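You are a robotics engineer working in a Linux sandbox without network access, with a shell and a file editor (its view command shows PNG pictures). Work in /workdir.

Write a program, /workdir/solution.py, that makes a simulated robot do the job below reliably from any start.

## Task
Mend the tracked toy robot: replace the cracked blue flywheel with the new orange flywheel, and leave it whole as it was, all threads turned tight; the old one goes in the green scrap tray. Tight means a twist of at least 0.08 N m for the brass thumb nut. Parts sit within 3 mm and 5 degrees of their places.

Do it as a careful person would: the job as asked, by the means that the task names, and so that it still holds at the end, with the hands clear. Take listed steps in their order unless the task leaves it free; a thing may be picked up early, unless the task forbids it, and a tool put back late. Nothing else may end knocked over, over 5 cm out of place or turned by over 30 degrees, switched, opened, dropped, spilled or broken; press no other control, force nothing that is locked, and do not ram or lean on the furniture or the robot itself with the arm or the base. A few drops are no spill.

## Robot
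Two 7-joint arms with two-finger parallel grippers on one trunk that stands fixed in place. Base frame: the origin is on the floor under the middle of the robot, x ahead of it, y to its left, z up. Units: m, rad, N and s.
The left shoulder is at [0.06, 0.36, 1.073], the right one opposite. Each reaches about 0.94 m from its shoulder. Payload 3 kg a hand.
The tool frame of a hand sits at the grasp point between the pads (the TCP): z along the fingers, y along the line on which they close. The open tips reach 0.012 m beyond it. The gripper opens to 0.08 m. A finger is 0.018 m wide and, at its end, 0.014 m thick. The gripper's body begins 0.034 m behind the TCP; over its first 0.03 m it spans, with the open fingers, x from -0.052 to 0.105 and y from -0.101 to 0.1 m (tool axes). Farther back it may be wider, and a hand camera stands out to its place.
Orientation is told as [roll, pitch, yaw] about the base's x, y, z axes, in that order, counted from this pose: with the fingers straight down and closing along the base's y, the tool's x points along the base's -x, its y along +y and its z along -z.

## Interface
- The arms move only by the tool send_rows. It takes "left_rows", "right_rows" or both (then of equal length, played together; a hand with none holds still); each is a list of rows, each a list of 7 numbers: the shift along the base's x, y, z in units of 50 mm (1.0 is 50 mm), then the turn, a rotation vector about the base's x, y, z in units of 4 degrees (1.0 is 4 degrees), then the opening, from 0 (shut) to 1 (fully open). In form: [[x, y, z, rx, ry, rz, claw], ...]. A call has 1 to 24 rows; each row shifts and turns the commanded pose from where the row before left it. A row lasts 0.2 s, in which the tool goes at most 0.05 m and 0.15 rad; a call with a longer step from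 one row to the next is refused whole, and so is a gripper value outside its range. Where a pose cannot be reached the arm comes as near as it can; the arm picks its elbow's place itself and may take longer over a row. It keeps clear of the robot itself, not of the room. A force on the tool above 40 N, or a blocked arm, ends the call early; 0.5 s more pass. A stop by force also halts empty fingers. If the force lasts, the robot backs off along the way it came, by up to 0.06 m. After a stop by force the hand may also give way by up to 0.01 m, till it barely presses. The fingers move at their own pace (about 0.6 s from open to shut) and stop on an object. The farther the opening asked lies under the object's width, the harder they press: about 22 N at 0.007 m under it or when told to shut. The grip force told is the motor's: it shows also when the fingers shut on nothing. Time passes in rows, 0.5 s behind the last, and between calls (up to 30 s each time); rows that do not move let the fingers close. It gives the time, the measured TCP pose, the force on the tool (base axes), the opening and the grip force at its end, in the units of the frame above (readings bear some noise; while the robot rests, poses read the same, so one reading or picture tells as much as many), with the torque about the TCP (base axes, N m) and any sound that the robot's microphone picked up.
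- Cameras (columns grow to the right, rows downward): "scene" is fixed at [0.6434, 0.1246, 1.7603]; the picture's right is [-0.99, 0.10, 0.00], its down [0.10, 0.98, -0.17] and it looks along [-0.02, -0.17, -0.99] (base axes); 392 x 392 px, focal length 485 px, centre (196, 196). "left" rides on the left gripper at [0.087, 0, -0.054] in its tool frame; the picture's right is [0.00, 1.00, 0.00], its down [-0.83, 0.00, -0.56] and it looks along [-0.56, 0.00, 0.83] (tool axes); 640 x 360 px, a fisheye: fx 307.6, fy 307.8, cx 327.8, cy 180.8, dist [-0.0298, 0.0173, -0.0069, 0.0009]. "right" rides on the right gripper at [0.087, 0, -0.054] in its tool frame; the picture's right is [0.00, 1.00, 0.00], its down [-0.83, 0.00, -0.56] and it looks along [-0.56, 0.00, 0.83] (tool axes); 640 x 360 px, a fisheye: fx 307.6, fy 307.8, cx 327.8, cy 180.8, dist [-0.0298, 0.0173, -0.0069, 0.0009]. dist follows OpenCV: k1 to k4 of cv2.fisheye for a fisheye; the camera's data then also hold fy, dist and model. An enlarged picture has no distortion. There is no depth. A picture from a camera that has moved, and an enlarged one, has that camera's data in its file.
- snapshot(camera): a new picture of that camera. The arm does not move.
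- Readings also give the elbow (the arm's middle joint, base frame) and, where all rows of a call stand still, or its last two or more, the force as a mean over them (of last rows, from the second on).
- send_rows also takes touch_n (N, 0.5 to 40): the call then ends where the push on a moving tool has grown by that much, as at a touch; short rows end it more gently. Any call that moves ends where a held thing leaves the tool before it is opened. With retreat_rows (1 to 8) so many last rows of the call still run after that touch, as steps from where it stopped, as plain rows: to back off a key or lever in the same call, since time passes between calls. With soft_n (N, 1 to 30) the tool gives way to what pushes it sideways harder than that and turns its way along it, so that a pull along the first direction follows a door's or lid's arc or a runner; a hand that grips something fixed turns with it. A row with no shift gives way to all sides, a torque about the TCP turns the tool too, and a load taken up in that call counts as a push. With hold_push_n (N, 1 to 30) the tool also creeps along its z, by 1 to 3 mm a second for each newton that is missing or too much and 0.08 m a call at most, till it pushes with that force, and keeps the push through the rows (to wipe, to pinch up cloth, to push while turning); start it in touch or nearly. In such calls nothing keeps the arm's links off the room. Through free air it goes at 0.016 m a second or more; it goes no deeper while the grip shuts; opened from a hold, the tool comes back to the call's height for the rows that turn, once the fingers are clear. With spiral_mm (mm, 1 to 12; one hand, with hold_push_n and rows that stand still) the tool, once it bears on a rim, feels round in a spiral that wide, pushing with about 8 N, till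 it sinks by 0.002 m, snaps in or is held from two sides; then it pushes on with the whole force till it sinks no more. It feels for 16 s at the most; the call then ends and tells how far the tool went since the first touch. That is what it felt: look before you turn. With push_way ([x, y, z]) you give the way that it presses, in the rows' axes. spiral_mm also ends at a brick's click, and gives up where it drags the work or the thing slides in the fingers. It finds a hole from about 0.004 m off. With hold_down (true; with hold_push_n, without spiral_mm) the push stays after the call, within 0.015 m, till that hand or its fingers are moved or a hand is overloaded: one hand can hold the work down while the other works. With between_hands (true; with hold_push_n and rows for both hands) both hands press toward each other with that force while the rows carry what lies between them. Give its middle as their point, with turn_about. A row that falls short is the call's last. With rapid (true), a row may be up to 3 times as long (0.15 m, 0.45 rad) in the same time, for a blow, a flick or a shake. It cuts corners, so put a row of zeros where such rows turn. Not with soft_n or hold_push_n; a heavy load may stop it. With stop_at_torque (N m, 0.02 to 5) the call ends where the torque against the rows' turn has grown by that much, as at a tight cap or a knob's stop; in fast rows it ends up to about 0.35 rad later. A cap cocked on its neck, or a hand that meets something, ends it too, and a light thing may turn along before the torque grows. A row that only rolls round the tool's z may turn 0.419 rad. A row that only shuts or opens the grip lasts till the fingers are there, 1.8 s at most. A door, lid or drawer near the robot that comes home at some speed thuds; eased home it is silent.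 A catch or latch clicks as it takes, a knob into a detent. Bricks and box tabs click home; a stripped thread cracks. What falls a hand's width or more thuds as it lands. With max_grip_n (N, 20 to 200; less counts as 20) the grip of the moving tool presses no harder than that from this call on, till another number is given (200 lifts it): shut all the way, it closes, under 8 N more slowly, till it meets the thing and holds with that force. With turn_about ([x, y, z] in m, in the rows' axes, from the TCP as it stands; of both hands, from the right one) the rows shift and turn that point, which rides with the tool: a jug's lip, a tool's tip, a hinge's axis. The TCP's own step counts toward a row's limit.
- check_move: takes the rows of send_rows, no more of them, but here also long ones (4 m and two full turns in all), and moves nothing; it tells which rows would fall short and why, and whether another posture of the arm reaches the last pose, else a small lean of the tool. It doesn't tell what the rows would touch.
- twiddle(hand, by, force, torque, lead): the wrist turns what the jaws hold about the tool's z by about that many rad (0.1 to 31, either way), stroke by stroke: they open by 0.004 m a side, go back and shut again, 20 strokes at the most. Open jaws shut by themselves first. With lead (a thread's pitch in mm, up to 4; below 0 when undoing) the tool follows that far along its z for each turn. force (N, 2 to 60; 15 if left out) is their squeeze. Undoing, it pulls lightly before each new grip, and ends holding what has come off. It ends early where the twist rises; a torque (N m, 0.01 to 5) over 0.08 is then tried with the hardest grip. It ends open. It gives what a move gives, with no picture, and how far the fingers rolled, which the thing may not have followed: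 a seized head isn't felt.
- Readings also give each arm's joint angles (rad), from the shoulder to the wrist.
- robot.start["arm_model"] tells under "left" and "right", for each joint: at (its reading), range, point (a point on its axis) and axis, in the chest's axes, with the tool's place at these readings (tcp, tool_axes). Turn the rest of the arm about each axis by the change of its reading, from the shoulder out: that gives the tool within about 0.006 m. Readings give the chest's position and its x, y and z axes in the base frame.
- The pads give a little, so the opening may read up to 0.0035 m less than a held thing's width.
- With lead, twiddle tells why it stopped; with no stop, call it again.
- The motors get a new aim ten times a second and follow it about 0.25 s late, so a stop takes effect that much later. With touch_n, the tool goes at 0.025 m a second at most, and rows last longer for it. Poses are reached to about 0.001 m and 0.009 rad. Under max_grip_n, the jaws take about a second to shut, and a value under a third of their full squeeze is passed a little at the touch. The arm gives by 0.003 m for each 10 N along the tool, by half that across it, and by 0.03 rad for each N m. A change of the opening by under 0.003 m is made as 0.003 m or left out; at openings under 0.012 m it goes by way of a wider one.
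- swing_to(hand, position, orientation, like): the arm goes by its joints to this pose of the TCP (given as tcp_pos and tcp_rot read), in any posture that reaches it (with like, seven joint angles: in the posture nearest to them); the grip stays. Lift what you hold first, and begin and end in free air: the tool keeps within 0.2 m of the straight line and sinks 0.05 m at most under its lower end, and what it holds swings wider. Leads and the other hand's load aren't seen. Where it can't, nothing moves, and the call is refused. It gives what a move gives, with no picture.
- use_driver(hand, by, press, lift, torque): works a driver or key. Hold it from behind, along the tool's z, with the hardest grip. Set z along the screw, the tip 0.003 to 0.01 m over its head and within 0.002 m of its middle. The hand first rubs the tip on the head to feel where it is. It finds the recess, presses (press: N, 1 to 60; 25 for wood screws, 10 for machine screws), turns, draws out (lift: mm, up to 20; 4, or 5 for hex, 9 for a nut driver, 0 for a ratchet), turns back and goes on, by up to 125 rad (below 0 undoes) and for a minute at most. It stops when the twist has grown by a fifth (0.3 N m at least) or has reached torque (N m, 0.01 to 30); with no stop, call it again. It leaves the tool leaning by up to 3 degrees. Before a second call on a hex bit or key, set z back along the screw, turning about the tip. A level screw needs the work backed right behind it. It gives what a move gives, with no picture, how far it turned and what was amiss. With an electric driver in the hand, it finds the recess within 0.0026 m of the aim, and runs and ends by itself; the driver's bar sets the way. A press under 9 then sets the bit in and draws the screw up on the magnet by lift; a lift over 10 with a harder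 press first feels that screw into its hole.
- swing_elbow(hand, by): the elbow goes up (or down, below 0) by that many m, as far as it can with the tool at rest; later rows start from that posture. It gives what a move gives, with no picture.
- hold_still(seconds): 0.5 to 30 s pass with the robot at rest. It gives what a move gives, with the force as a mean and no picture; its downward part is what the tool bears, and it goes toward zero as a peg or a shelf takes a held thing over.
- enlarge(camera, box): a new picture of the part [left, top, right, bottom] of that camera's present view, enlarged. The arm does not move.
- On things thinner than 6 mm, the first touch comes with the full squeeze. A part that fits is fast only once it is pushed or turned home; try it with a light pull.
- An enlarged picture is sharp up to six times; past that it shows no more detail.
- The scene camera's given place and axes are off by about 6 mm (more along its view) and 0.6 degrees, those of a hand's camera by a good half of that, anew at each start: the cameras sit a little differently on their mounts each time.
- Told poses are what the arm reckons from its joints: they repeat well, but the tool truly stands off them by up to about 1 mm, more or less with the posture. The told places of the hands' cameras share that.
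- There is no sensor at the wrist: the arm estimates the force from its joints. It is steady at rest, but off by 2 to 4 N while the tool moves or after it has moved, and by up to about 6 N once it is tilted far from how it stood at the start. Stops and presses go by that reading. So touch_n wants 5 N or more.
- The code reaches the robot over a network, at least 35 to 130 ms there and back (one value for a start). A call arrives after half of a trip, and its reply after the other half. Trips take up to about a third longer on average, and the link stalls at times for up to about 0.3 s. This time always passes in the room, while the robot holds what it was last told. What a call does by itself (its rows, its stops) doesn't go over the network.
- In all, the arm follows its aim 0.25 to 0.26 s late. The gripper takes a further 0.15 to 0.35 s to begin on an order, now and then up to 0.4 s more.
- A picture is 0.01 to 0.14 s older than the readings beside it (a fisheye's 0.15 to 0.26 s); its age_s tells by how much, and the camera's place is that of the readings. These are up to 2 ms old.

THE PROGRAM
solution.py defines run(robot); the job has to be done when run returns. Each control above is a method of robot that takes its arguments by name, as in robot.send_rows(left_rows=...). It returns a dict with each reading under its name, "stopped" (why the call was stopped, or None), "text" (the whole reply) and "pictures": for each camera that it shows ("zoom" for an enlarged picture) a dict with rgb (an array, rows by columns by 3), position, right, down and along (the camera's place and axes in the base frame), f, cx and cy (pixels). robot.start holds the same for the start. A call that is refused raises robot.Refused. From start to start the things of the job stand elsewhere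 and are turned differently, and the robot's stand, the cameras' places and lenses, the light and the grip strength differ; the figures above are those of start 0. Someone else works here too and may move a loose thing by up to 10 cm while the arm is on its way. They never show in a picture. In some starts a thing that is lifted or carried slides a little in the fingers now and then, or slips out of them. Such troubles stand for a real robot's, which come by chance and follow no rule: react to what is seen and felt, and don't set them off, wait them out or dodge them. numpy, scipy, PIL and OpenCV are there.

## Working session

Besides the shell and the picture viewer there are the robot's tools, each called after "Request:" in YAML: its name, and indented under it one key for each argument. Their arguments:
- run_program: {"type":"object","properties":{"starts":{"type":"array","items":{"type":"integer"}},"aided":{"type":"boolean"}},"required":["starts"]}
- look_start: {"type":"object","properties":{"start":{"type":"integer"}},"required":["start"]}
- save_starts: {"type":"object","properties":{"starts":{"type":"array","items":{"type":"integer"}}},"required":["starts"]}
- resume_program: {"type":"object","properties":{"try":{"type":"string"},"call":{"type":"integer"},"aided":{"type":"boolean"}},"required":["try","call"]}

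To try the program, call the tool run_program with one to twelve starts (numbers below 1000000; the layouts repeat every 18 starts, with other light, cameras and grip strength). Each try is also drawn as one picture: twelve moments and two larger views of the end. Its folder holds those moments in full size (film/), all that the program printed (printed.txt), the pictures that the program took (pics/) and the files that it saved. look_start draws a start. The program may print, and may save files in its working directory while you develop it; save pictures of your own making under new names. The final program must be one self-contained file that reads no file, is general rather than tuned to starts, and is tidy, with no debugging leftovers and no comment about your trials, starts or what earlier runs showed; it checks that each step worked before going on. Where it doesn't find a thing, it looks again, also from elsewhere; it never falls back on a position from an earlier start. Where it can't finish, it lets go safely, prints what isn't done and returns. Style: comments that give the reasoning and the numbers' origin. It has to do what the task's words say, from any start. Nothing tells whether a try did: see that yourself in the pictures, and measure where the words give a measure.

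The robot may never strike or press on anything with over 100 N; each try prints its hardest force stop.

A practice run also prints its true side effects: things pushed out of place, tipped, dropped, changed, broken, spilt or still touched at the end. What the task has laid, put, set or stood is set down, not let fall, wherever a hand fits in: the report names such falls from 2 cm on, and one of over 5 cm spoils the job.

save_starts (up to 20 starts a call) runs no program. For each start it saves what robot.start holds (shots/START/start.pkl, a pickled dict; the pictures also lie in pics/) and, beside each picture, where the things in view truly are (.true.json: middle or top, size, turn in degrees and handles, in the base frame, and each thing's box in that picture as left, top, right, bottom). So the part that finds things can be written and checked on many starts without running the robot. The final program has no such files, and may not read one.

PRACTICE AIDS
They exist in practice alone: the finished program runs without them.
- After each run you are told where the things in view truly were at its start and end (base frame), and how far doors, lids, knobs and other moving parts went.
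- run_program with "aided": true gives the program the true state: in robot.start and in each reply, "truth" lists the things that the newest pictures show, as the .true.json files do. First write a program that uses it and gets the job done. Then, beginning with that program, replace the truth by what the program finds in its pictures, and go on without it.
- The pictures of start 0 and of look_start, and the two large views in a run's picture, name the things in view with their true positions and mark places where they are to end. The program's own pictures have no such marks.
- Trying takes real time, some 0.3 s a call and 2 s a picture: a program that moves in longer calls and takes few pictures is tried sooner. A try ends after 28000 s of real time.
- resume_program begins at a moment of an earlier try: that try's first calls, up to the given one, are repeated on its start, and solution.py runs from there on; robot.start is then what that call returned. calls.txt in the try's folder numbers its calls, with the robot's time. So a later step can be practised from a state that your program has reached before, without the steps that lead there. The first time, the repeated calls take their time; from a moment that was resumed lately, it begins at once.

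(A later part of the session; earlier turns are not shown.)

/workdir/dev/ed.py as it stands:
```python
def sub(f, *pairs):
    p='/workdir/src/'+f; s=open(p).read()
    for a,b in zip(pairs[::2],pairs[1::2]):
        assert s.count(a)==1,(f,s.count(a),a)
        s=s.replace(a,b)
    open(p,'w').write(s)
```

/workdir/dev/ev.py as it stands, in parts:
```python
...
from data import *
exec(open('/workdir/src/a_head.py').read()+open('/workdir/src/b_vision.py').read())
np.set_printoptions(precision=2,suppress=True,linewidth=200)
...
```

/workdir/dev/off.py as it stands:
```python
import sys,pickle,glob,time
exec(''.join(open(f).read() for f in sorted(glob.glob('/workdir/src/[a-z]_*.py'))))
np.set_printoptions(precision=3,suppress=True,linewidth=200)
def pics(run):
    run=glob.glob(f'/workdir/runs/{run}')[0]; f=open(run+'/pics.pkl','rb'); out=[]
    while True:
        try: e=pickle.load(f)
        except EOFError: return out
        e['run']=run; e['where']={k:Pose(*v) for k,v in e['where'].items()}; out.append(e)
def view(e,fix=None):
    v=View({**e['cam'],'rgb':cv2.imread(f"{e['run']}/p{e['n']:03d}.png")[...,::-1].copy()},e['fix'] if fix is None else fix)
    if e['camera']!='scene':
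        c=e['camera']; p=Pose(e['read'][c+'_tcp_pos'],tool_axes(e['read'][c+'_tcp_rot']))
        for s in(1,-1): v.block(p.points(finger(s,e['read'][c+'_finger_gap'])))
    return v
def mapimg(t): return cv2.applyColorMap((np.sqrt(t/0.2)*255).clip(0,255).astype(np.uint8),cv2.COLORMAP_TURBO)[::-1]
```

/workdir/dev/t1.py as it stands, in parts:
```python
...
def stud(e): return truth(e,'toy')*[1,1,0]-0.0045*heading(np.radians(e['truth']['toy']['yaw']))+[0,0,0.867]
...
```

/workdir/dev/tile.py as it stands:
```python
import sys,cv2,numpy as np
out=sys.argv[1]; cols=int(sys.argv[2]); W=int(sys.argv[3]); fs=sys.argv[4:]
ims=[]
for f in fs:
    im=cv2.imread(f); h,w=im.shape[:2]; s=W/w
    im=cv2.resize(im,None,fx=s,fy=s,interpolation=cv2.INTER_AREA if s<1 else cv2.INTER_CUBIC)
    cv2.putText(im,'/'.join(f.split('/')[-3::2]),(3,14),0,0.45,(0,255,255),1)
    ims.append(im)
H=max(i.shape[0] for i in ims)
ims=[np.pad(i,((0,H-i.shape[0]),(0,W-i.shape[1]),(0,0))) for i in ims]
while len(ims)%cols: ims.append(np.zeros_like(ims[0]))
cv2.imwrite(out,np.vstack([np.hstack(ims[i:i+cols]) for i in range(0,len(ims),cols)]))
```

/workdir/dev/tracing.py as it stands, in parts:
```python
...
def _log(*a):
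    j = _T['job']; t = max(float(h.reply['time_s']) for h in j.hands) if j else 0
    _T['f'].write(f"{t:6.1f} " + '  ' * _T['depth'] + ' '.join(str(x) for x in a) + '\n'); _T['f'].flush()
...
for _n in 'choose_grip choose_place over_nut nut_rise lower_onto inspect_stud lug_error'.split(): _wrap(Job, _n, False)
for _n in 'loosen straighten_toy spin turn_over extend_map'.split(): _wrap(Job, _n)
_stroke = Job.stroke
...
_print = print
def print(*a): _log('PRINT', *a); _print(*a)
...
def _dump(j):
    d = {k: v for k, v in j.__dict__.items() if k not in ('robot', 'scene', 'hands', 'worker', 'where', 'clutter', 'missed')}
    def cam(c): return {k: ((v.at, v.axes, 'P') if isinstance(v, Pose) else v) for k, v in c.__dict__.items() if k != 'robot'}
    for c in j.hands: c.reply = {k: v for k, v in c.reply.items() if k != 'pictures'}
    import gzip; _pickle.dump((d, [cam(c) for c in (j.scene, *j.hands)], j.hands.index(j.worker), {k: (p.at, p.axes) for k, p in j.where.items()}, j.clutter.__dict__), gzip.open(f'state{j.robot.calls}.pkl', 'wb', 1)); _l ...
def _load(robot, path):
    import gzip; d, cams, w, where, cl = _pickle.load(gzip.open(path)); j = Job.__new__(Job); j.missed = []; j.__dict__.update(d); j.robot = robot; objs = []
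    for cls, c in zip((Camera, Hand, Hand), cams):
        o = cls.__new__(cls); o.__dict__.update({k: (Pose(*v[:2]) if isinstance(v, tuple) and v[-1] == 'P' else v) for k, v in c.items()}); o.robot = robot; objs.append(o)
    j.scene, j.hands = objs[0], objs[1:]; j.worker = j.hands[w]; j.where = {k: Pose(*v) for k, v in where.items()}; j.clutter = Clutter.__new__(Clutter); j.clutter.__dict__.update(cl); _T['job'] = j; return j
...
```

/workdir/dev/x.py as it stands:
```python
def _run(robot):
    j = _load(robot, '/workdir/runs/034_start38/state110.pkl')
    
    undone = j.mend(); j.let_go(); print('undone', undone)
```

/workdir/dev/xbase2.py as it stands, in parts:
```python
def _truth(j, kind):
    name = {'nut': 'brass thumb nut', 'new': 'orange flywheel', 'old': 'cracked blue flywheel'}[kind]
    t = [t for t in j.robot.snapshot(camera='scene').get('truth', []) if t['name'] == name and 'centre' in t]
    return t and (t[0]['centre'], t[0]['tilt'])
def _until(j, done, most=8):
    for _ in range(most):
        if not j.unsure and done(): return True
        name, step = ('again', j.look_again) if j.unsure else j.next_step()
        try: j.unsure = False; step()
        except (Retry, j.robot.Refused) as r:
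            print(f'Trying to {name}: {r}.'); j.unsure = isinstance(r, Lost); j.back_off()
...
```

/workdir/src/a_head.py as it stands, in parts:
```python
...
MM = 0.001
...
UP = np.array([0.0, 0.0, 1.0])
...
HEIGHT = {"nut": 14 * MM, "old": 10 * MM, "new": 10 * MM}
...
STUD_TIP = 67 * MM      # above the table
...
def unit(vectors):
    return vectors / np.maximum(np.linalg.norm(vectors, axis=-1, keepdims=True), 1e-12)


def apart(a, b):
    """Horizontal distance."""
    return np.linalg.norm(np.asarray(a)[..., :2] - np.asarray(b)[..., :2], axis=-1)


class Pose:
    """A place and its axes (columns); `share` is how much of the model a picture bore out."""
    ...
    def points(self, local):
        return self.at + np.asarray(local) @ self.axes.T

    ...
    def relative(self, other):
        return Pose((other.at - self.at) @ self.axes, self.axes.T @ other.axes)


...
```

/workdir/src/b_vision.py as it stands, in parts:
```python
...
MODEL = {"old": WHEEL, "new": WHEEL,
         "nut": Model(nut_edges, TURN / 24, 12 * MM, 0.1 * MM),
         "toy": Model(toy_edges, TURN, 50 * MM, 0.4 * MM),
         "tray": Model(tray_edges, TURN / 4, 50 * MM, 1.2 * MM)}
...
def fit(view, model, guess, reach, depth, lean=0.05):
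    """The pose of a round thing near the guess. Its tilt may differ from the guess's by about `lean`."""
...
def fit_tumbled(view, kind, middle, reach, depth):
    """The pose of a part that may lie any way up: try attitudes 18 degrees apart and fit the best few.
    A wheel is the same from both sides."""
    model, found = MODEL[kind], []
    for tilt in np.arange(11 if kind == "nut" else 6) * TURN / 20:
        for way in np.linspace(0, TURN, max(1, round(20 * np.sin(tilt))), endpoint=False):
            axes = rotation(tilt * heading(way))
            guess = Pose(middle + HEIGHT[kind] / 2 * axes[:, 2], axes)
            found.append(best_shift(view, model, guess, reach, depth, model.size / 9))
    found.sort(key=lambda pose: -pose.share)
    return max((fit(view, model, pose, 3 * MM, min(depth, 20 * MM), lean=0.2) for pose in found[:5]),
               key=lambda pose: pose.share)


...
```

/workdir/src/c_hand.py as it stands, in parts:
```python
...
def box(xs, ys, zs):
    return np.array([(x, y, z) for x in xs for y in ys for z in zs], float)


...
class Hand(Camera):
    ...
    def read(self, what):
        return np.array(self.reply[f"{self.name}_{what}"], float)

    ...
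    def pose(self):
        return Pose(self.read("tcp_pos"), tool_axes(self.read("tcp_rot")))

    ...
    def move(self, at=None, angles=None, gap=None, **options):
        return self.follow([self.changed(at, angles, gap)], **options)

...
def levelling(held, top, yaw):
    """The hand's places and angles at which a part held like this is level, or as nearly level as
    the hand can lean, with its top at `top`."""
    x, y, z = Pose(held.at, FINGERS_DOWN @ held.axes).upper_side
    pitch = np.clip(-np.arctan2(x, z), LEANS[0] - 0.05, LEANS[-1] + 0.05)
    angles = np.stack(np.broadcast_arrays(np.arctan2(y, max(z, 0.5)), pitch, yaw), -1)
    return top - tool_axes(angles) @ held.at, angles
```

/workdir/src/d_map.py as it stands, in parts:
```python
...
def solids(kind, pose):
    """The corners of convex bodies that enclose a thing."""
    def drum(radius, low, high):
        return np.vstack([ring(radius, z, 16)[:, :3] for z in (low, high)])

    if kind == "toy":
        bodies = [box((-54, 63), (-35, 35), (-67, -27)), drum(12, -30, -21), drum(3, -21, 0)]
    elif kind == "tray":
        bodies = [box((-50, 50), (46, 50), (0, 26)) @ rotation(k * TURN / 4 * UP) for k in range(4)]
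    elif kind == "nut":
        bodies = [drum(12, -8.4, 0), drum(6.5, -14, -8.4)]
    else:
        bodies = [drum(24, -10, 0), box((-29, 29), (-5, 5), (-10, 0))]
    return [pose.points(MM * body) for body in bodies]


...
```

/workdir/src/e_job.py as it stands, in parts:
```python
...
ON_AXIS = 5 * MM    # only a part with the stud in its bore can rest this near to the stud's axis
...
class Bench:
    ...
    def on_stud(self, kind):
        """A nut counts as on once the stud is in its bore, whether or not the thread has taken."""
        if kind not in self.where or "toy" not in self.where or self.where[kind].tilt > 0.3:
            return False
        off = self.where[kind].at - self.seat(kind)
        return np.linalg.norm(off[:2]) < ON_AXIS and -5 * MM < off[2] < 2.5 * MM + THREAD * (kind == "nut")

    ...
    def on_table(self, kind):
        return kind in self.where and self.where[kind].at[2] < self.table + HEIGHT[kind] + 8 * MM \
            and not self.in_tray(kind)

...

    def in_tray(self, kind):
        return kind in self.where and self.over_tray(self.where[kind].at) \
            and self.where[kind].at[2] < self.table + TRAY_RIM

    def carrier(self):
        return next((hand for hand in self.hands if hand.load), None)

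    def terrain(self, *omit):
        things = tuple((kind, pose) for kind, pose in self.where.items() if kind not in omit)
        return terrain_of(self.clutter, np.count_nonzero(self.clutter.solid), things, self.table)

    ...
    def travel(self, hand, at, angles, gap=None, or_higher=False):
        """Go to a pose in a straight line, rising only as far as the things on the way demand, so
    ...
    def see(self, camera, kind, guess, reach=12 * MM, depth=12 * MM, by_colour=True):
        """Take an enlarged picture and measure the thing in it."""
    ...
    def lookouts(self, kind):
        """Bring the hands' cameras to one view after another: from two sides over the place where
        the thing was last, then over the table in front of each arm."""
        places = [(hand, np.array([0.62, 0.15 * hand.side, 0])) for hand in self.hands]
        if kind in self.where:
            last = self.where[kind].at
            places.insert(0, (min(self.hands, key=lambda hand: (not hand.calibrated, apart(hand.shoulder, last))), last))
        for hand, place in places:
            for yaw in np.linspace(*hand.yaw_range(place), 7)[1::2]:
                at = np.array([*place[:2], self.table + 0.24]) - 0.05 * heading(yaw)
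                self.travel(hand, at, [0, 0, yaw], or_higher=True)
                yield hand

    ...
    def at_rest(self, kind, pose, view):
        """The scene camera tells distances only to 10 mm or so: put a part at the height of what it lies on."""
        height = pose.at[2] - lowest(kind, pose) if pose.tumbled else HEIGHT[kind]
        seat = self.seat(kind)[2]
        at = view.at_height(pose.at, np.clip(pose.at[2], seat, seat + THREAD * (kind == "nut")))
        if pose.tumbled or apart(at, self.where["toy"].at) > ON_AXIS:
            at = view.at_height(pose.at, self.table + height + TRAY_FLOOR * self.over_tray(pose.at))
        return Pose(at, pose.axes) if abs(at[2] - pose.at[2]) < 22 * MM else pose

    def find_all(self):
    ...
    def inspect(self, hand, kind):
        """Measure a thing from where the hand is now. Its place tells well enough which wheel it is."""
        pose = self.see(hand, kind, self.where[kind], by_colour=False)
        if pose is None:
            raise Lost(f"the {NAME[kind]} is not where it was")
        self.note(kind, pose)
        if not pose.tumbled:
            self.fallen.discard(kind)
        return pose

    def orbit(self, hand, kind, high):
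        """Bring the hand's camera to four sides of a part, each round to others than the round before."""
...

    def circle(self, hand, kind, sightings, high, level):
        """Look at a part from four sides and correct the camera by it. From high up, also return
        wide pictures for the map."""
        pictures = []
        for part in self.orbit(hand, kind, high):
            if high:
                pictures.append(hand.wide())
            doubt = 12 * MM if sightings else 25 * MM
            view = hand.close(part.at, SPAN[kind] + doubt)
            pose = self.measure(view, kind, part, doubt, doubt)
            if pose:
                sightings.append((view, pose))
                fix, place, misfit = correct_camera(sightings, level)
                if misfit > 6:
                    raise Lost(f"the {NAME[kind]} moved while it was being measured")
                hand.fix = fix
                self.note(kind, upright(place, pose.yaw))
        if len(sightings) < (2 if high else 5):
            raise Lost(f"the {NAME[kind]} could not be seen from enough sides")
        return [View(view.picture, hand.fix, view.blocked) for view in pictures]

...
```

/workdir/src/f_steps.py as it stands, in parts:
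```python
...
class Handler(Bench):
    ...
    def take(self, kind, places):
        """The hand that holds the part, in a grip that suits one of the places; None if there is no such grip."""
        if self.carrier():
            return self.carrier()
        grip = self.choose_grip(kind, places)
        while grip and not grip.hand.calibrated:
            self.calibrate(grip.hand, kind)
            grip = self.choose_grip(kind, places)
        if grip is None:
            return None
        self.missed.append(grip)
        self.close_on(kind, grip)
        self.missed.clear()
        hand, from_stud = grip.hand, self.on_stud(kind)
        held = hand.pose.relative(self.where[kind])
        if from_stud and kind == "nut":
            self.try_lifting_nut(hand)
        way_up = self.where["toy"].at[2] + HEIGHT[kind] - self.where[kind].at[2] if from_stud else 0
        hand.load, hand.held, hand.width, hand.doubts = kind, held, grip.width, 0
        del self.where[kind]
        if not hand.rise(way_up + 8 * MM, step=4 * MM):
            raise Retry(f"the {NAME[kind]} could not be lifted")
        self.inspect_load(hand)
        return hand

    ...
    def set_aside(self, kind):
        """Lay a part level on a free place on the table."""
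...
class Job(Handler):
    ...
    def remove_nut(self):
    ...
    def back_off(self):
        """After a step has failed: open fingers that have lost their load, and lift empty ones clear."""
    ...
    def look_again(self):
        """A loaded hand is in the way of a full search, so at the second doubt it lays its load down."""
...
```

View /workdir/dev/t.png

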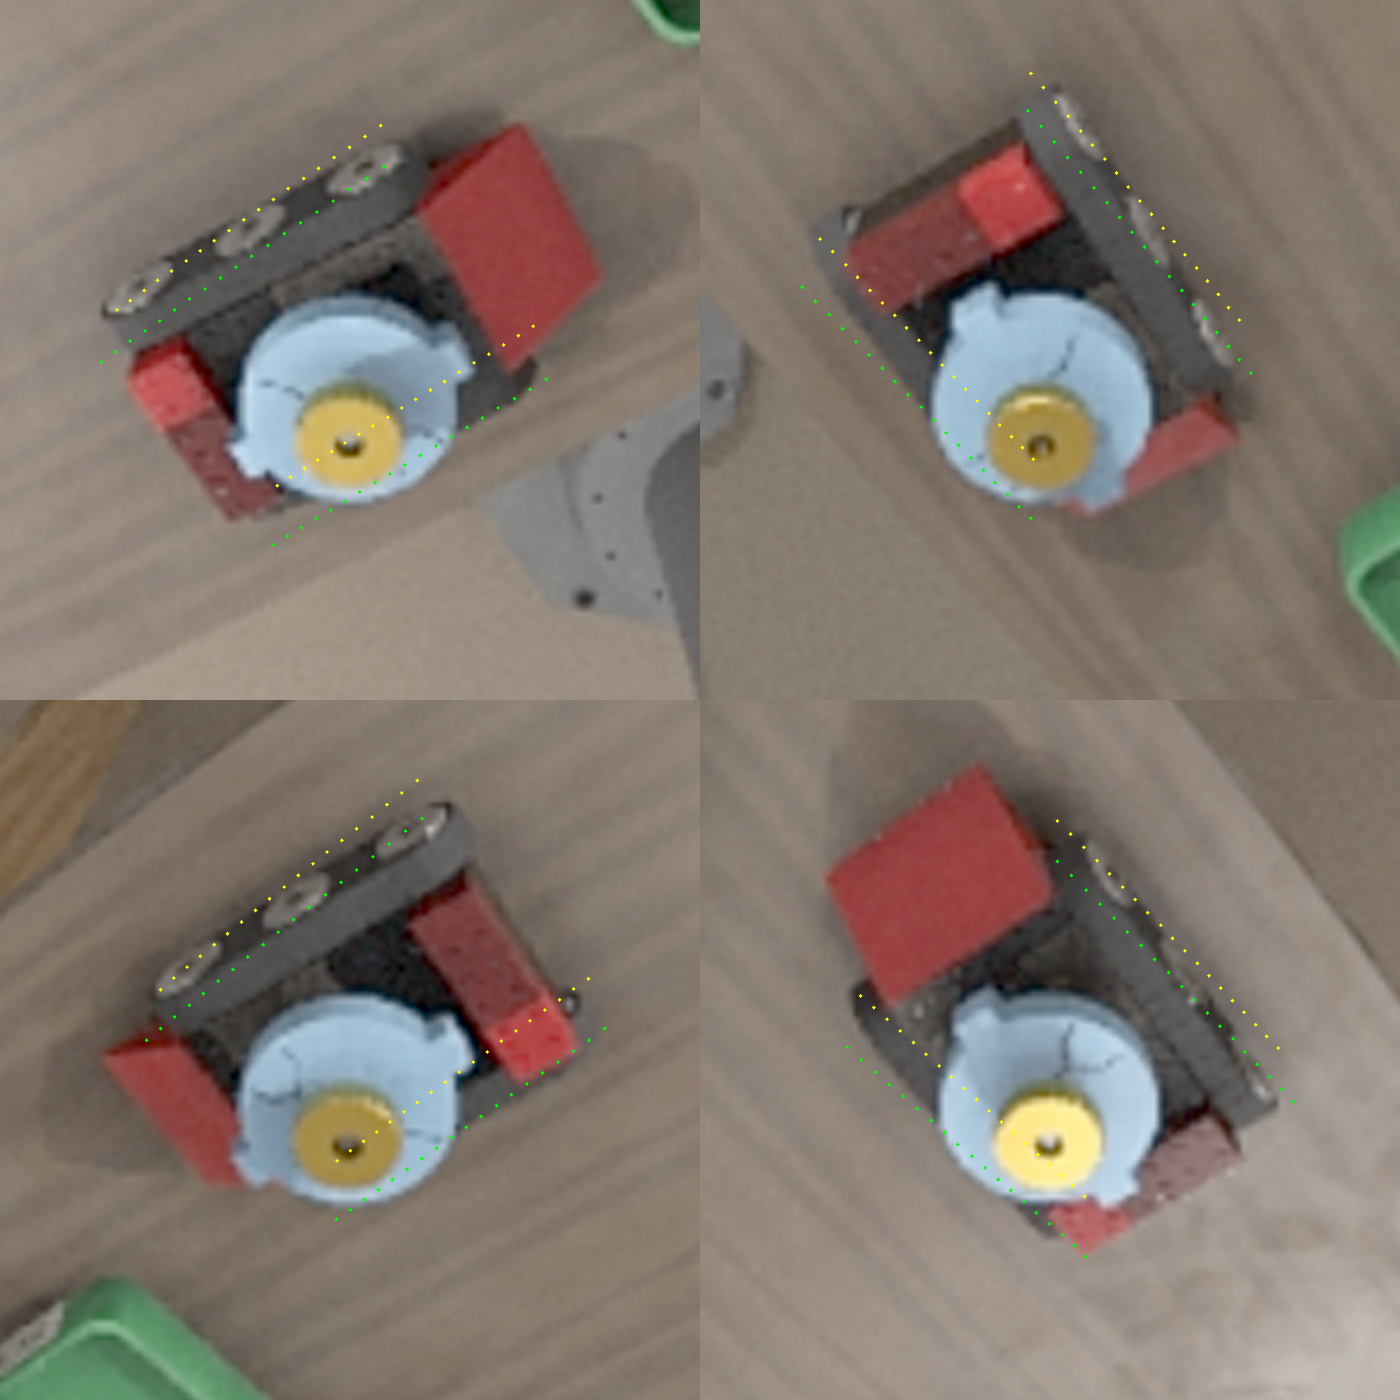

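```bash
cd /workdir; cp -r src dev/src_036; python3 - <<'E'
exec(open('dev/ed.py').read())
sub('d_map.py', """        bodies = [box((-54, 63), (-35, 35), (-67, -27)), drum(12, -30, -21), drum(3, -21, 0)]
""", """        # The deck with its tracks, the rear bricks, the sloping nose in two steps, the hub and the stud.
        bodies = [box((-54, 38), (-35, 35), (-67, -38)), box((-48, -32), (-24, 24), (-38, -28)),
                  box((38, 50), (-24, 24), (-67, -43)), box((50, 63), (-24, 24), (-67, -53)),
                  drum(12, -38, -29), drum(8, -29, -21), drum(3, -21, 0)]
""")
sub('e_job.py', """        if pose.tumbled or apart(at, self.where["toy"].at) > ON_AXIS:
            at =""", """        if pose.tumbled or apart(at, self.where["toy"].at) > ON_AXIS:
            if self.over_toy(pose.at):
                return pose
            at =""",
"""    def in_tray(self, kind):""", """    def over_toy(self, point):
        x, y, _ = self.where["toy"].relative(Pose(point)).at / MM
        return -54 < x < 63 and abs(y) < 35

    def in_tray(self, kind):""",
"""        pose = self.see(hand, kind, self.where[kind], by_colour=False)
""", """        pose = self.see(hand, kind, self.where[kind], depth=(25 if kind in self.fallen else 12) * MM, by_colour=False)
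""",
"""            last = self.where[kind].at
            places.insert(0, (min(self.hands, key=lambda hand: (not hand.calibrated, apart(hand.shoulder, last))), last))
""", """            places.insert(0, (self.observer(kind), self.where[kind].at))
""",
"""    def terrain(self, *omit):""", """    def observer(self, kind):
        return min(self.hands, key=lambda hand: (not hand.calibrated, apart(hand.shoulder, self.where[kind].at)))

    def terrain(self, *omit):""",
"""    def circle(self, hand""", '''    def look_closely(self, kind):
        """The scene camera tells a fallen part's height and tilt too roughly to plan a grip by."""
        hand = self.observer(kind)
        for _ in self.orbit(hand, kind, False):
            with suppress(Lost):
                self.inspect(hand, kind)
                break

    def circle(self, hand''')
sub('f_steps.py', """            return self.carrier()
        grip = self""", """            return self.carrier()
        if kind in self.fallen:
            self.look_closely(kind)
        grip = self""")
E
sed -i "s/'loosen straighten_toy spin turn_over extend_map'/'loosen straighten_toy spin turn_over extend_map look_closely'/" dev/tracing.py
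cat > dev/xbase3.py <<'E'
def _tr(j, kind):
    t = _truth(j, kind)
    return t and (np.round(j.where['toy'].relative(Pose(t[0])).at / MM).tolist(), t[1])
def _dropat(j, kind, off, ref='toy', height=None):
    spots = j.spots(kind); h = j.take(kind, spots)
    top = j.where[ref].points(np.array([*off, 0]) * MM)
    top[2] = j.table + STUD_TIP + HEIGHT[kind] + 8 * MM if height is None else j.table + height * MM
    p, a = levelling(h.held, top, h.aim[5])
    j.travel(h, p, a, or_higher=True); h.move(gap=h.width + 0.012); j.back_off()
    _print(f'DROP {kind} {off} {height} true', _tr(j, kind), end=' ', flush=True); _log('DROP', off)
    _until(j, lambda: True, 3)
    w = j.where[kind]; _print('seen', np.round(j.where['toy'].relative(Pose(w.points(-HEIGHT[kind] / 2 * UP))).at / MM).tolist(), round(np.degrees(w.tilt)), flush=True); _dump(j)
def _level(j, kind):
    done = lambda: kind in j.where and j.on_table(kind) and not j.where[kind].tumbled
    for _ in range(8):
        if not j.unsure and done(): break
        try:
            again, j.unsure = j.unsure, False
            j.look_again() if again else j.remove_nut() if kind == 'nut' and j.on_stud('nut') else j.set_aside(kind)
        except (Retry, j.robot.Refused) as r:
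            print(f'   - {r}.'); j.unsure = isinstance(r, Lost); j.back_off()
    _print('   ok' if done() else '   FAILED', _tr(j, kind), flush=True); _dump(j)
    return done()
E
cat > dev/drop.sh <<'E'
#!/bin/bash
# drop.sh run call kind "list of argument tuples"
cd /workdir; cat dev/xbase2.py dev/xbase3.py > dev/x.py; cat >> dev/x.py <<F
def _run(robot):
    j = _load(robot, '/workdir/runs/$1/state$2.pkl')
    if not _level(j, '$3'): return
    for a in $4:
        _dropat(j, '$3', *a)
        if not _level(j, '$3'): break
F
dev/build.sh dev/x.py
E
chmod +x dev/drop.sh; dev/drop.sh 036_start2053 124 new "[((0,-20),),((12,5),),((28,0),),((-30,5),),((0,40),),((55,0),),((-55,10),)]"
```

```text
1946 solution.py
```

Request:
resume_program:
  try: "036_start2053"
  call: 124
  aided: true

```text
start 2053: the program ran to its end; ended at 503 s after 168 calls; force stops 0; side effects: flywheel on the floor; picture: runs/037_start2053/film.png
truly, at the start (base frame, m): tracked toy robot middle [0.612, 0.015, 0.833], turned -93.0 degrees; orange flywheel middle [0.708, 0.218, 0.805], turned -86.0 degrees; brass thumb nut middle [0.612, 0.019, 0.863], turned -93.0 degrees; cracked blue flywheel middle [0.612, 0.019, 0.851], turned -93.0 degrees; green scrap tray top [0.69, -0.13, 0.804], turned -87.0 degrees; green scrap tray middle [0.69, -0.13, 0.813], turned -87.0 degrees; blue armour brick middle [0.891, 0.375, 0.842], turned 10.0 degrees; white flipper toy robot rear wheels middle [0.894, 0.375, 0.811], turned to -0.0 degrees (shut 0.0, open 360.0); blue score dial middle [0.903, -0.169, 0.817], turned to 0.0 degrees (shut 0.0, open 200.0)
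truly, at the end (base frame, m): tracked toy robot middle [0.613, 0.014, 0.833], turned -82.0 degrees; brass thumb nut middle [0.713, 0.001, 0.807], turned 148.0 degrees; cracked blue flywheel middle [0.69, -0.128, 0.809], turned -78.0 degrees; green scrap tray top [0.69, -0.13, 0.804], turned -87.0 degrees; green scrap tray middle [0.69, -0.13, 0.813], turned -87.0 degrees; red score dial middle [0.903, -0.077, 0.817], turned to 0.0 degrees (shut 0.0, open 200.0); trophy cup middle [0.885, 0.05, 0.853], turned -100.0 degrees; blue score dial middle [0.903, -0.169, 0.817], turned to 0.0 degrees (shut 0.0, open 200.0); index card middle [1.05, -0.12, 0.8], turned -87.0 degrees
truly, parts that move: white flipper toy robot rear wheels turns from 0 (shut) to 360 (open) degrees: -0 at the start, -0 to -0 on the way, -0 at the end; blue score dial turns from 0 (shut) to 200 (open) degrees: 0 at the start, 0 to 0 on the way, 0 at the end; red score dial turns from 0 (shut) to 200 (open) degrees: 0 at the start, 0 to 0 on the way, 0 at the end; white flipper toy robot front wheels turns from 0 (shut) to 360 (open) degrees: -0 at the start, -0 to -0 on the way, -0 at the end; grey scoop of the white robot turns from 0 (shut) to 70 (open) degrees: -0 at the start, -0 to -0 on the way, -0 at the end
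   ok ([-191.0, 112.0, -63.0], 0)
DROP new (0, -20) None true ([-666.0, 389.0, -863.0], 0) seen [103.0, 298.0, -46.0] 36
   - there is no way to take the orange flywheel.
   - there is no way to take the orange flywheel.
   - there is no way to take the orange flywheel.
   - there is no way to take the orange flywheel.
   - there is no way to take the orange flywheel.
   - the orange flywheel is not where it was.
   - there is no way to take the orange flywheel.
   FAILED []
```

```bash
cd /workdir; grep -n -v "fit pic" runs/037_start2053/trace.txt | cut -c1-170 | sed -n 1,90p
```

```text
1: 201.1 STATE 1
2: 201.1 take new [Place([0.697, 0.196, 0.811]) Place([0.682, 0.166, 0.811]) Place([0.682, 0.151, 0.811])]
3: 201.1   choose_grip new [Place([0.697, 0.196, 0.811]) Place([0.682, 0.166, 0.811]) Place([0.682, 0.151, 0.811])] -> Grip(left lean 0.00 yaw -1.06 w 0.048)
4: 201.1   close_on new Grip(left lean 0.00 yaw -1.06 w 0.048)
8: 211.9   -> left
9: 218.2 back_off
10: 218.2   release left
11: 221.0 DROP (0, -20)
12: 221.0 find_all
13: 226.6   find toy pic4
14: 226.6     fit_flat pic5 toy <[0.6122, 0.0195, 0.8675] yaw -82.4 tilt 0.0 s 0.98> off [-0.0, 0.6, -0.2]
15: 226.6     -> <[0.6122, 0.0195, 0.8675] yaw -82.4 tilt 0.0 s 0.98>
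16: 226.6   find tray pic4
17: 226.6     fit_flat pic tray <[0.6896, -0.1285, 0.8004] yaw 2.8 tilt 0.0 s 0.79> off [-0.2, 1.6, -0.2]
18: 226.6     -> <[0.6896, -0.1285, 0.8004] yaw 2.8 tilt 0.0 s 0.79>
19: 226.6   find nut pic4
21: 226.6     -> <[0.7114, 0.0008, 0.8184] yaw 95.5 tilt 1.4 s 0.51>
22: 226.6   find old pic4
24: 226.6     -> <[0.6889, -0.1273, 0.8122] yaw 102.0 tilt 0.2 s 0.82>
25: 226.6   find new pic4
27: 226.6     TUMBLED pic9 new <[0.5971, 0.0064, 0.8795] yaw 83.3 tilt 90.4 s 0.32> 0.6s
29: 226.6     TUMBLED pic10 new <[0.6894, -0.1275, 0.8079] yaw -78.7 tilt 6.8 s 0.90> 0.5s
31: 226.6     TUMBLED pic11 new <[0.6139, -0.0433, 0.8301] yaw 166.1 tilt 89.9 s 0.28> 0.6s
33: 226.6     TUMBLED pic12 new <[0.9351, -0.1484, 0.834] yaw 88.4 tilt 89.1 s 0.21> 0.6s
35: 226.6     TUMBLED pic13 new <[0.9133, -0.053, 0.8272] yaw 1.8 tilt 90.7 s 0.37> 0.6s
37: 226.6     TUMBLED pic14 new <[0.6155, 0.0067, 0.85] yaw 47.5 tilt 53.9 s 0.35> 0.6s
39: 239.6     TUMBLED pic16 new <[0.6898, -0.1276, 0.8146] yaw -77.7 tilt 0.2 s 0.82> 0.8s
41: 239.6     TUMBLED pic17 new <[0.6302, -0.0235, 0.8433] yaw -23.5 tilt 53.9 s 0.31> 1.0s
43: 239.6     TUMBLED pic18 new <[0.5314, 0.0097, 0.8459] yaw -69.0 tilt 36.1 s 0.31> 0.9s
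45: 239.6     TUMBLED pic19 new <[0.7326, 0.3576, 0.8375] yaw -38.9 tilt 36.1 s 0.37> 0.8s
47: 248.2     TUMBLED pic21 new <[0.6898, -0.1276, 0.8149] yaw -78.1 tilt 0.1 s 0.81> 0.8s
49: 248.2     TUMBLED pic22 new <[0.8226, -0.0135, 0.8713] yaw -3.4 tilt 38.9 s 0.30> 0.9s
51: 248.2     TUMBLED pic23 new <[0.8401, -0.0519, 0.8519] yaw -95.2 tilt 36.8 s 0.37> 0.9s
53: 248.2     TUMBLED pic24 new <[0.9203, -0.0433, 0.8369] yaw 32.3 tilt 36.4 s 0.85> 0.8s
54: 256.0     -> <[0.9203, -0.0433, 0.8369] yaw 32.3 tilt 36.4 s 0.85>
55: 256.0   -> pic4
56: 256.0 STATE 41
57: 256.0 set_aside new
58: 256.0   take new [Place([0.712, 0.106, 0.811]) Place([0.712, 0.121, 0.811]) Place([0.697, 0.136, 0.811])]
59: 256.0     look_closely new
61: 261.8       TUMBLED pic25 new <[0.9062, -0.0302, 0.8256] yaw 0.1 tilt 87.4 s 0.82> 0.8s
62: 261.8     choose_grip new [Place([0.712, 0.106, 0.811]) Place([0.712, 0.121, 0.811]) Place([0.697, 0.136, 0.811])] -> None
63: 261.8   extend_map right new
64: 261.8     calibrate right new
66: 269.9       camera [ 0. -0.  0.] [-0.12 -0.01 -0.01] [ 0.6912 -0.1327  0.8121] misfit 0.5 None
68: 274.0       camera [ 1.7 -3.2 -2.2] [-0.07  0.05 -0.01] [ 0.6901 -0.1279  0.8123] misfit 0.6 None
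70: 277.7       camera [ 1.8 -3.5 -2.4] [-0.11  0.07  0.  ] [ 0.6899 -0.1277  0.8126] misfit 0.6 None
72: 281.5       camera [ 1.9 -3.7 -2.6] [-0.17  0.07 -0.  ] [ 0.6898 -0.1277  0.8128] misfit 0.5 None
74: 284.2       camera [ 2.  -4.5 -3.1] [-0.32  0.06  0.02] [ 0.6895 -0.1278  0.8133] misfit 0.5 None
76: 287.9       camera [ 2.  -4.6 -3.2] [-0.33  0.07  0.02] [ 0.6896 -0.1277  0.8133] misfit 0.4 None
78: 291.7       camera [ 2.2 -4.7 -3.2] [-0.34  0.04  0.02] [ 0.6897 -0.1278  0.8133] misfit 0.5 None
80: 295.5       camera [ 2.3 -4.7 -3.3] [-0.35  0.02  0.01] [ 0.6897 -0.1279  0.8132] misfit 0.5 None
81: 309.6 PRINT    - there is no way to take the orange flywheel.
82: 309.6 back_off
83: 309.6 set_aside new
84: 309.6   take new [Place([0.712, 0.106, 0.811]) Place([0.712, 0.121, 0.811]) Place([0.697, 0.136, 0.811])]
85: 309.6     look_closely new
86: 312.2       not in view
88: 315.8       TUMBLED pic42 new <[0.8961, -0.0575, 0.8418] yaw 33.8 tilt 51.3 s 0.49> 0.9s
90: 320.5       TUMBLED pic43 new <[0.8975, -0.0463, 0.8568] yaw 64.1 tilt 38.9 s 0.58> 0.9s
92: 325.2       TUMBLED pic44 new <[0.8835, -0.0282, 0.8392] yaw -1.7 tilt 72.2 s 0.64> 0.9s
93: 325.2     choose_grip new [Place([0.712, 0.106, 0.811]) Place([0.712, 0.121, 0.811]) Place([0.697, 0.136, 0.811])] -> None
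94: 325.2   extend_map right new
95: 339.9 PRINT    - there is no way to take the orange flywheel.
96: 339.9 back_off
97: 339.9 set_aside new
98: 339.9   take new [Place([0.712, 0.106, 0.811]) Place([0.712, 0.121, 0.811]) Place([0.697, 0.136, 0.811])]
99: 339.9     look_closely new
100: 342.3       not in view
102: 345.8       TUMBLED pic49 new <[0.8778, 0.0032, 0.8237] yaw -7.2 tilt 90.8 s 0.26> 0.9s
104: 350.6       TUMBLED pic50 new <[0.8831, -0.0205, 0.8505] yaw 64.6 tilt 2.3 s 0.22> 0.9s
106: 355.3       TUMBLED pic51 new <[0.8886, -0.0262, 0.8198] yaw 65.7 tilt 71.7 s 0.83> 0.9s
107: 355.3     choose_grip new [Place([0.712, 0.106, 0.811]) Place([0.712, 0.121, 0.811]) Place([0.697, 0.136, 0.811])] -> None
108: 355.3   extend_map right new
109: 369.9 PRINT    - there is no way to take the orange flywheel.
110: 369.9 back_off
111: 369.9 set_aside new
112: 369.9   take new [Place([0.712, 0.106, 0.811]) Place([0.712, 0.121, 0.811]) Place([0.697, 0.136, 0.811])]
113: 369.9     look_closely new
115: 372.3       TUMBLED pic56 new <[0.8649, -0.0109, 0.8354] yaw 72.1 tilt 89.2 s 0.36> 0.9s
117: 377.1       TUMBLED pic57 new <[0.8478, -0.0222, 0.8562] yaw 71.4 tilt 89.7 s 0.41> 0.9s
119: 381.8       TUMBLED pic58 new <[0.8723, -0.0139, 0.8393] yaw -56.2 tilt 72.1 s 0.21> 1.0s
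121: 386.6       TUMBLED pic59 new <[0.8699, -0.0182, 0.8436] yaw -0.4 tilt 71.3 s 0.83> 0.9s
122: 386.6     choose_grip new [Place([0.712, 0.106, 0.811]) Place([0.712, 0.121, 0.811]) Place([0.697, 0.136, 0.811])] -> None
123: 386.6   extend_map right new
124: 400.9 PRINT    - there is no way to take the orange flywheel.
125: 400.9 back_off
126: 400.9 set_aside new
127: 400.9   take new [Place([0.712, 0.106, 0.811]) Place([0.712, 0.121, 0.811]) Place([0.697, 0.136, 0.811])]
128: 400.9     look_closely new
```

View /workdir/runs/037_start2053/film.png

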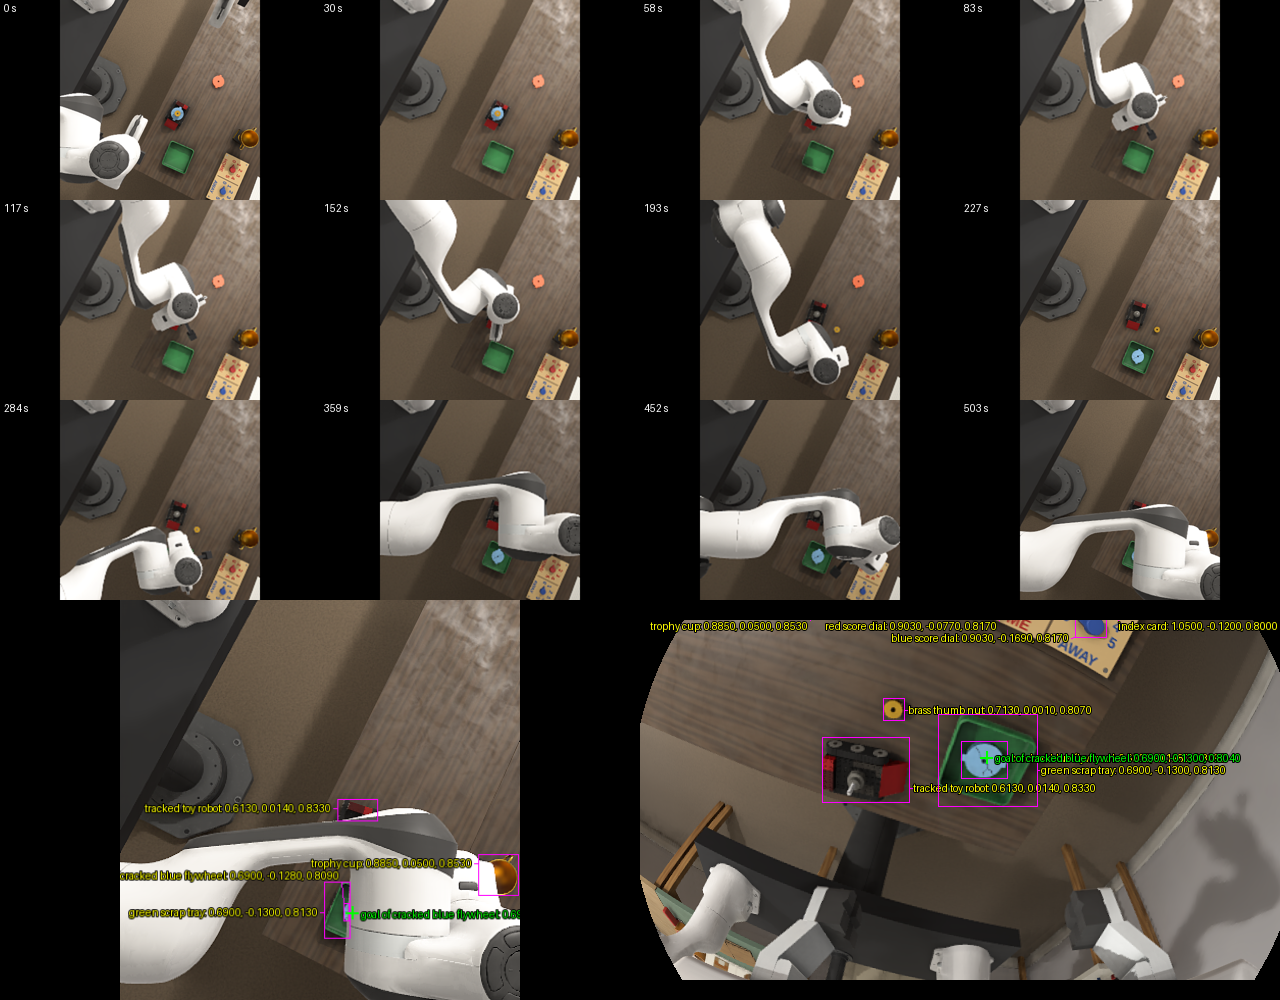

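```bash
cd /workdir; r=runs/037_start2053; python3 dev/tile.py dev/t.png 3 400 $r/p024.png $r/p025.png $r/p044.png $r/p051.png $r/p059.png $r/p008.png; python3 - <<'E'
exec(open('/workdir/dev/off.py').read())
P=pics('037_start2053')
for e in P:
    if e['n'] in (24,25,44,51,59,7): v=view(e); print(e['n'],v.size,v.focal,v.eye, v.blocked.mean())
E
```

```text
7 [392 392] [2795.5 2795.5] [ 0.58  -0.066  1.778] 0.0
24 [640 640] [933.2 933.2] [0.575 0.15  1.091] 0.0018896484375
25 [640 640] [1097.7 1097.7] [ 0.728 -0.042  1.068] 0.0
44 [640 640] [758.7 758.7] [0.79  0.021 0.962] 0.0
51 [640 640] [865.5 865.5] [0.759 0.02  0.962] 0.0742236328125
59 [640 640] [1090.2 1090.2] [0.75  0.032 0.992] 0.0
```

View /workdir/dev/t.png

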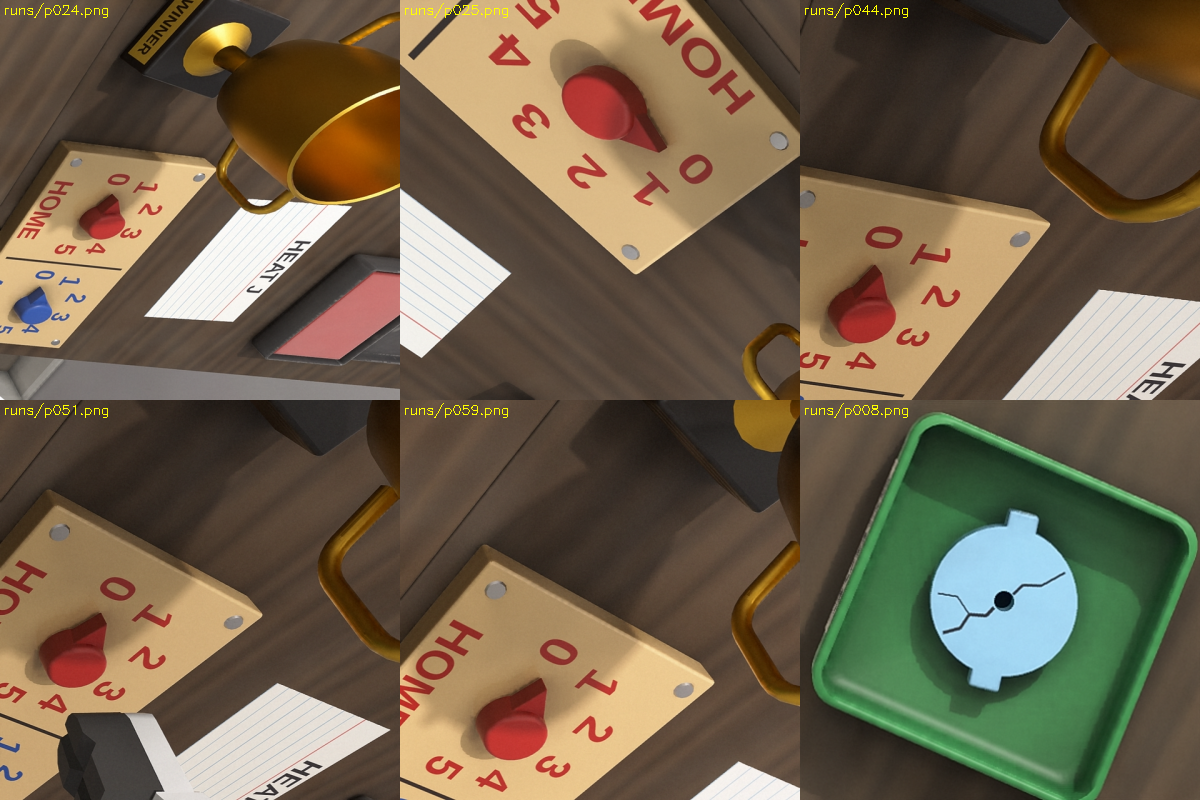

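```bash
cd /workdir; python3 - <<'E'
exec(open('dev/ed.py').read())
sub('b_vision.py', """    model, found = MODEL[kind], []
""", """    model, found = MODEL[kind], []

    def merit(pose):
        # Seen within 20 degrees of edge-on, a wheel is only two lines, which any board's edge would match.
        return pose.share * (kind == "nut" or abs(unit(view.eye - pose.at) @ pose.axes[:, 2]) > 0.35)

""", """    found.sort(key=lambda pose: -pose.share)
    return max((fit(view, model, pose, 3 * MM, min(depth, 20 * MM), lean=0.2) for pose in found[:5]),
               key=lambda pose: pose.share)
""", """    found.sort(key=merit)
    best = max((fit(view, model, pose, 3 * MM, min(depth, 20 * MM), lean=0.2) for pose in found[-5:]), key=merit)
    return Pose(best.at, best.axes, merit(best))
""")
E
dev/drop.sh 036_start2053 124 new "[((0,1),'toy',122),((0,20),),((3,8),),((28,5),),((-30,5),),((0,40),),((55,0),),((-55,10),)]"
```

```text
1951 solution.py
```

Request:
resume_program:
  try: "036_start2053"
  call: 124
  aided: true

```text
start 2053: the program ran to its end; ended at 599 s after 279 calls; force stops 0; side effects: none; picture: runs/038_start2053/film.png
truly, at the start (base frame, m): tracked toy robot middle [0.612, 0.015, 0.833], turned -93.0 degrees; orange flywheel middle [0.708, 0.218, 0.805], turned -86.0 degrees; brass thumb nut middle [0.612, 0.019, 0.863], turned -93.0 degrees; cracked blue flywheel middle [0.612, 0.019, 0.851], turned -93.0 degrees; green scrap tray top [0.69, -0.13, 0.804], turned -87.0 degrees; green scrap tray middle [0.69, -0.13, 0.813], turned -87.0 degrees; blue armour brick middle [0.891, 0.375, 0.842], turned 10.0 degrees; white flipper toy robot rear wheels middle [0.894, 0.375, 0.811], turned to -0.0 degrees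 (shut 0.0, open 360.0); blue score dial middle [0.903, -0.169, 0.817], turned to 0.0 degrees (shut 0.0, open 200.0)
truly, at the end (base frame, m): 
truly, parts that move: white flipper toy robot rear wheels turns from 0 (shut) to 360 (open) degrees: -0 at the start, -0 to -0 on the way, -0 at the end; blue score dial turns from 0 (shut) to 200 (open) degrees: 0 at the start, 0 to 0 on the way, 0 at the end; red score dial turns from 0 (shut) to 200 (open) degrees: 0 at the start, 0 to 0 on the way, 0 at the end
   ok ([-191.0, 112.0, -63.0], 0)
DROP new (0, 1) 122 true ([-9.0, 68.0, -63.0], 0) seen [-5.0, 68.0, -62.0] 1
   ok ([-5.0, 68.0, -62.0], 0)
DROP new (0, 20) None true ([-1.0, 65.0, -62.0], 0) seen [-1.0, 65.0, -62.0] 0
   ok ([-1.0, 66.0, -62.0], 0)
DROP new (3, 8) None true ([-62.0, 104.0, -43.0], 90) seen [-63.0, 103.0, -42.0] 90
   ok ([-72.0, 110.0, -62.0], 180)
DROP new (28, 5) None true [] seen [91.0, -9.0, -61.0] 1
   ok []
DROP new (-30, 5) None true ([-37.0, 4.0, -24.0], 180) seen [-37.0, 4.0, -25.0] 0
   ok ([-130.0, 13.0, -62.0], 180)
DROP new (0, 40) None true ([-15.0, 105.0, -62.0], 0) seen [-15.0, 104.0, -61.0] 1
   ok ([-15.0, 105.0, -62.0], 0)
DROP new (55, 0) None true ([87.0, -3.0, -58.0], 7) seen [87.0, -2.0, -61.0] 1
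   ok ([87.0, -3.0, -58.0], 7)
DROP new (-55, 10) None true [] seen [-167.0, -6.0, -61.0] 0
   ok []
```

```bash
cd /workdir; dev/drop.sh 036_start2053 107 nut "[((3,10),),((-5,20),),((0,30),),((28,5),),((-30,5),),((-42,10),),((20,22),),((-22,22),),((45,5),)]"
```

```text
1951 solution.py
```

Request:
resume_program:
  try: "036_start2053"
  call: 107
  aided: true

```text
start 2053: the program ran to its end; ended at 500 s after 163 calls; force stops 0; side effects: none; picture: runs/039_start2053/film.png
truly, at the start (base frame, m): tracked toy robot middle [0.612, 0.015, 0.833], turned -93.0 degrees; orange flywheel middle [0.708, 0.218, 0.805], turned -86.0 degrees; brass thumb nut middle [0.612, 0.019, 0.863], turned -93.0 degrees; cracked blue flywheel middle [0.612, 0.019, 0.851], turned -93.0 degrees; green scrap tray top [0.69, -0.13, 0.804], turned -87.0 degrees; green scrap tray middle [0.69, -0.13, 0.813], turned -87.0 degrees; blue armour brick middle [0.891, 0.375, 0.842], turned 10.0 degrees; white flipper toy robot rear wheels middle [0.894, 0.375, 0.811], turned to -0.0 degrees (shut 0.0, open 360.0); blue score dial middle [0.903, -0.169, 0.817], turned to 0.0 degrees (shut 0.0, open 200.0)
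truly, at the end (base frame, m): tracked toy robot middle [0.613, 0.014, 0.833], turned -82.0 degrees; orange flywheel middle [0.708, 0.218, 0.805], turned -86.0 degrees; brass thumb nut middle [0.655, 0.027, 0.812], turned 68.0 degrees; cracked blue flywheel middle [0.612, 0.019, 0.851], turned -82.0 degrees; green scrap tray top [0.69, -0.13, 0.804], turned -87.0 degrees; green scrap tray middle [0.69, -0.13, 0.813], turned -87.0 degrees; trophy cup middle [0.885, 0.05, 0.853], turned -100.0 degrees; red score dial middle [0.903, -0.077, 0.817], turned to 0.0 degrees (shut 0.0, open 200.0); blue score dial middle [0.903, -0.169, 0.817], turned to 0.0 degrees (shut 0.0, open 200.0)
truly, parts that move: white flipper toy robot rear wheels turns from 0 (shut) to 360 (open) degrees: -0 at the start, -0 to -0 on the way, -0 at the end; blue score dial turns from 0 (shut) to 200 (open) degrees: 0 at the start, 0 to 0 on the way, 0 at the end; red score dial turns from 0 (shut) to 200 (open) degrees: 0 at the start, 0 to 0 on the way, 0 at the end; white flipper toy robot front wheels turns from 0 (shut) to 360 (open) degrees: -0 at the start, -0 to -0 on the way, -0 at the end; grey scoop of the white robot turns from 0 (shut) to 70 (open) degrees: -0 at the start, -0 to -0 on the way, -0 at the end
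   ok ([27.0, 98.0, -61.0], 0)
DROP nut (3, 10) None true ([17.0, 80.0, -59.0], 40) seen [21.0, 80.0, -57.0] 39
   ok ([-60.0, 96.0, -60.0], 0)
DROP nut (-5, 20) None true ([-2.0, 43.0, -55.0], 90) seen [-2.0, 43.0, -55.0] 88
   - there is no way to take the thumb nut.
   - there is no way to take the thumb nut.
   - there is no way to take the thumb nut.
   - there is no way to take the thumb nut.
   - there is no way to take the thumb nut.
   - there is no way to take the thumb nut.
   - there is no way to take the thumb nut.
   - there is no way to take the thumb nut.
   FAILED ([-2.0, 43.0, -55.0], 90)
```

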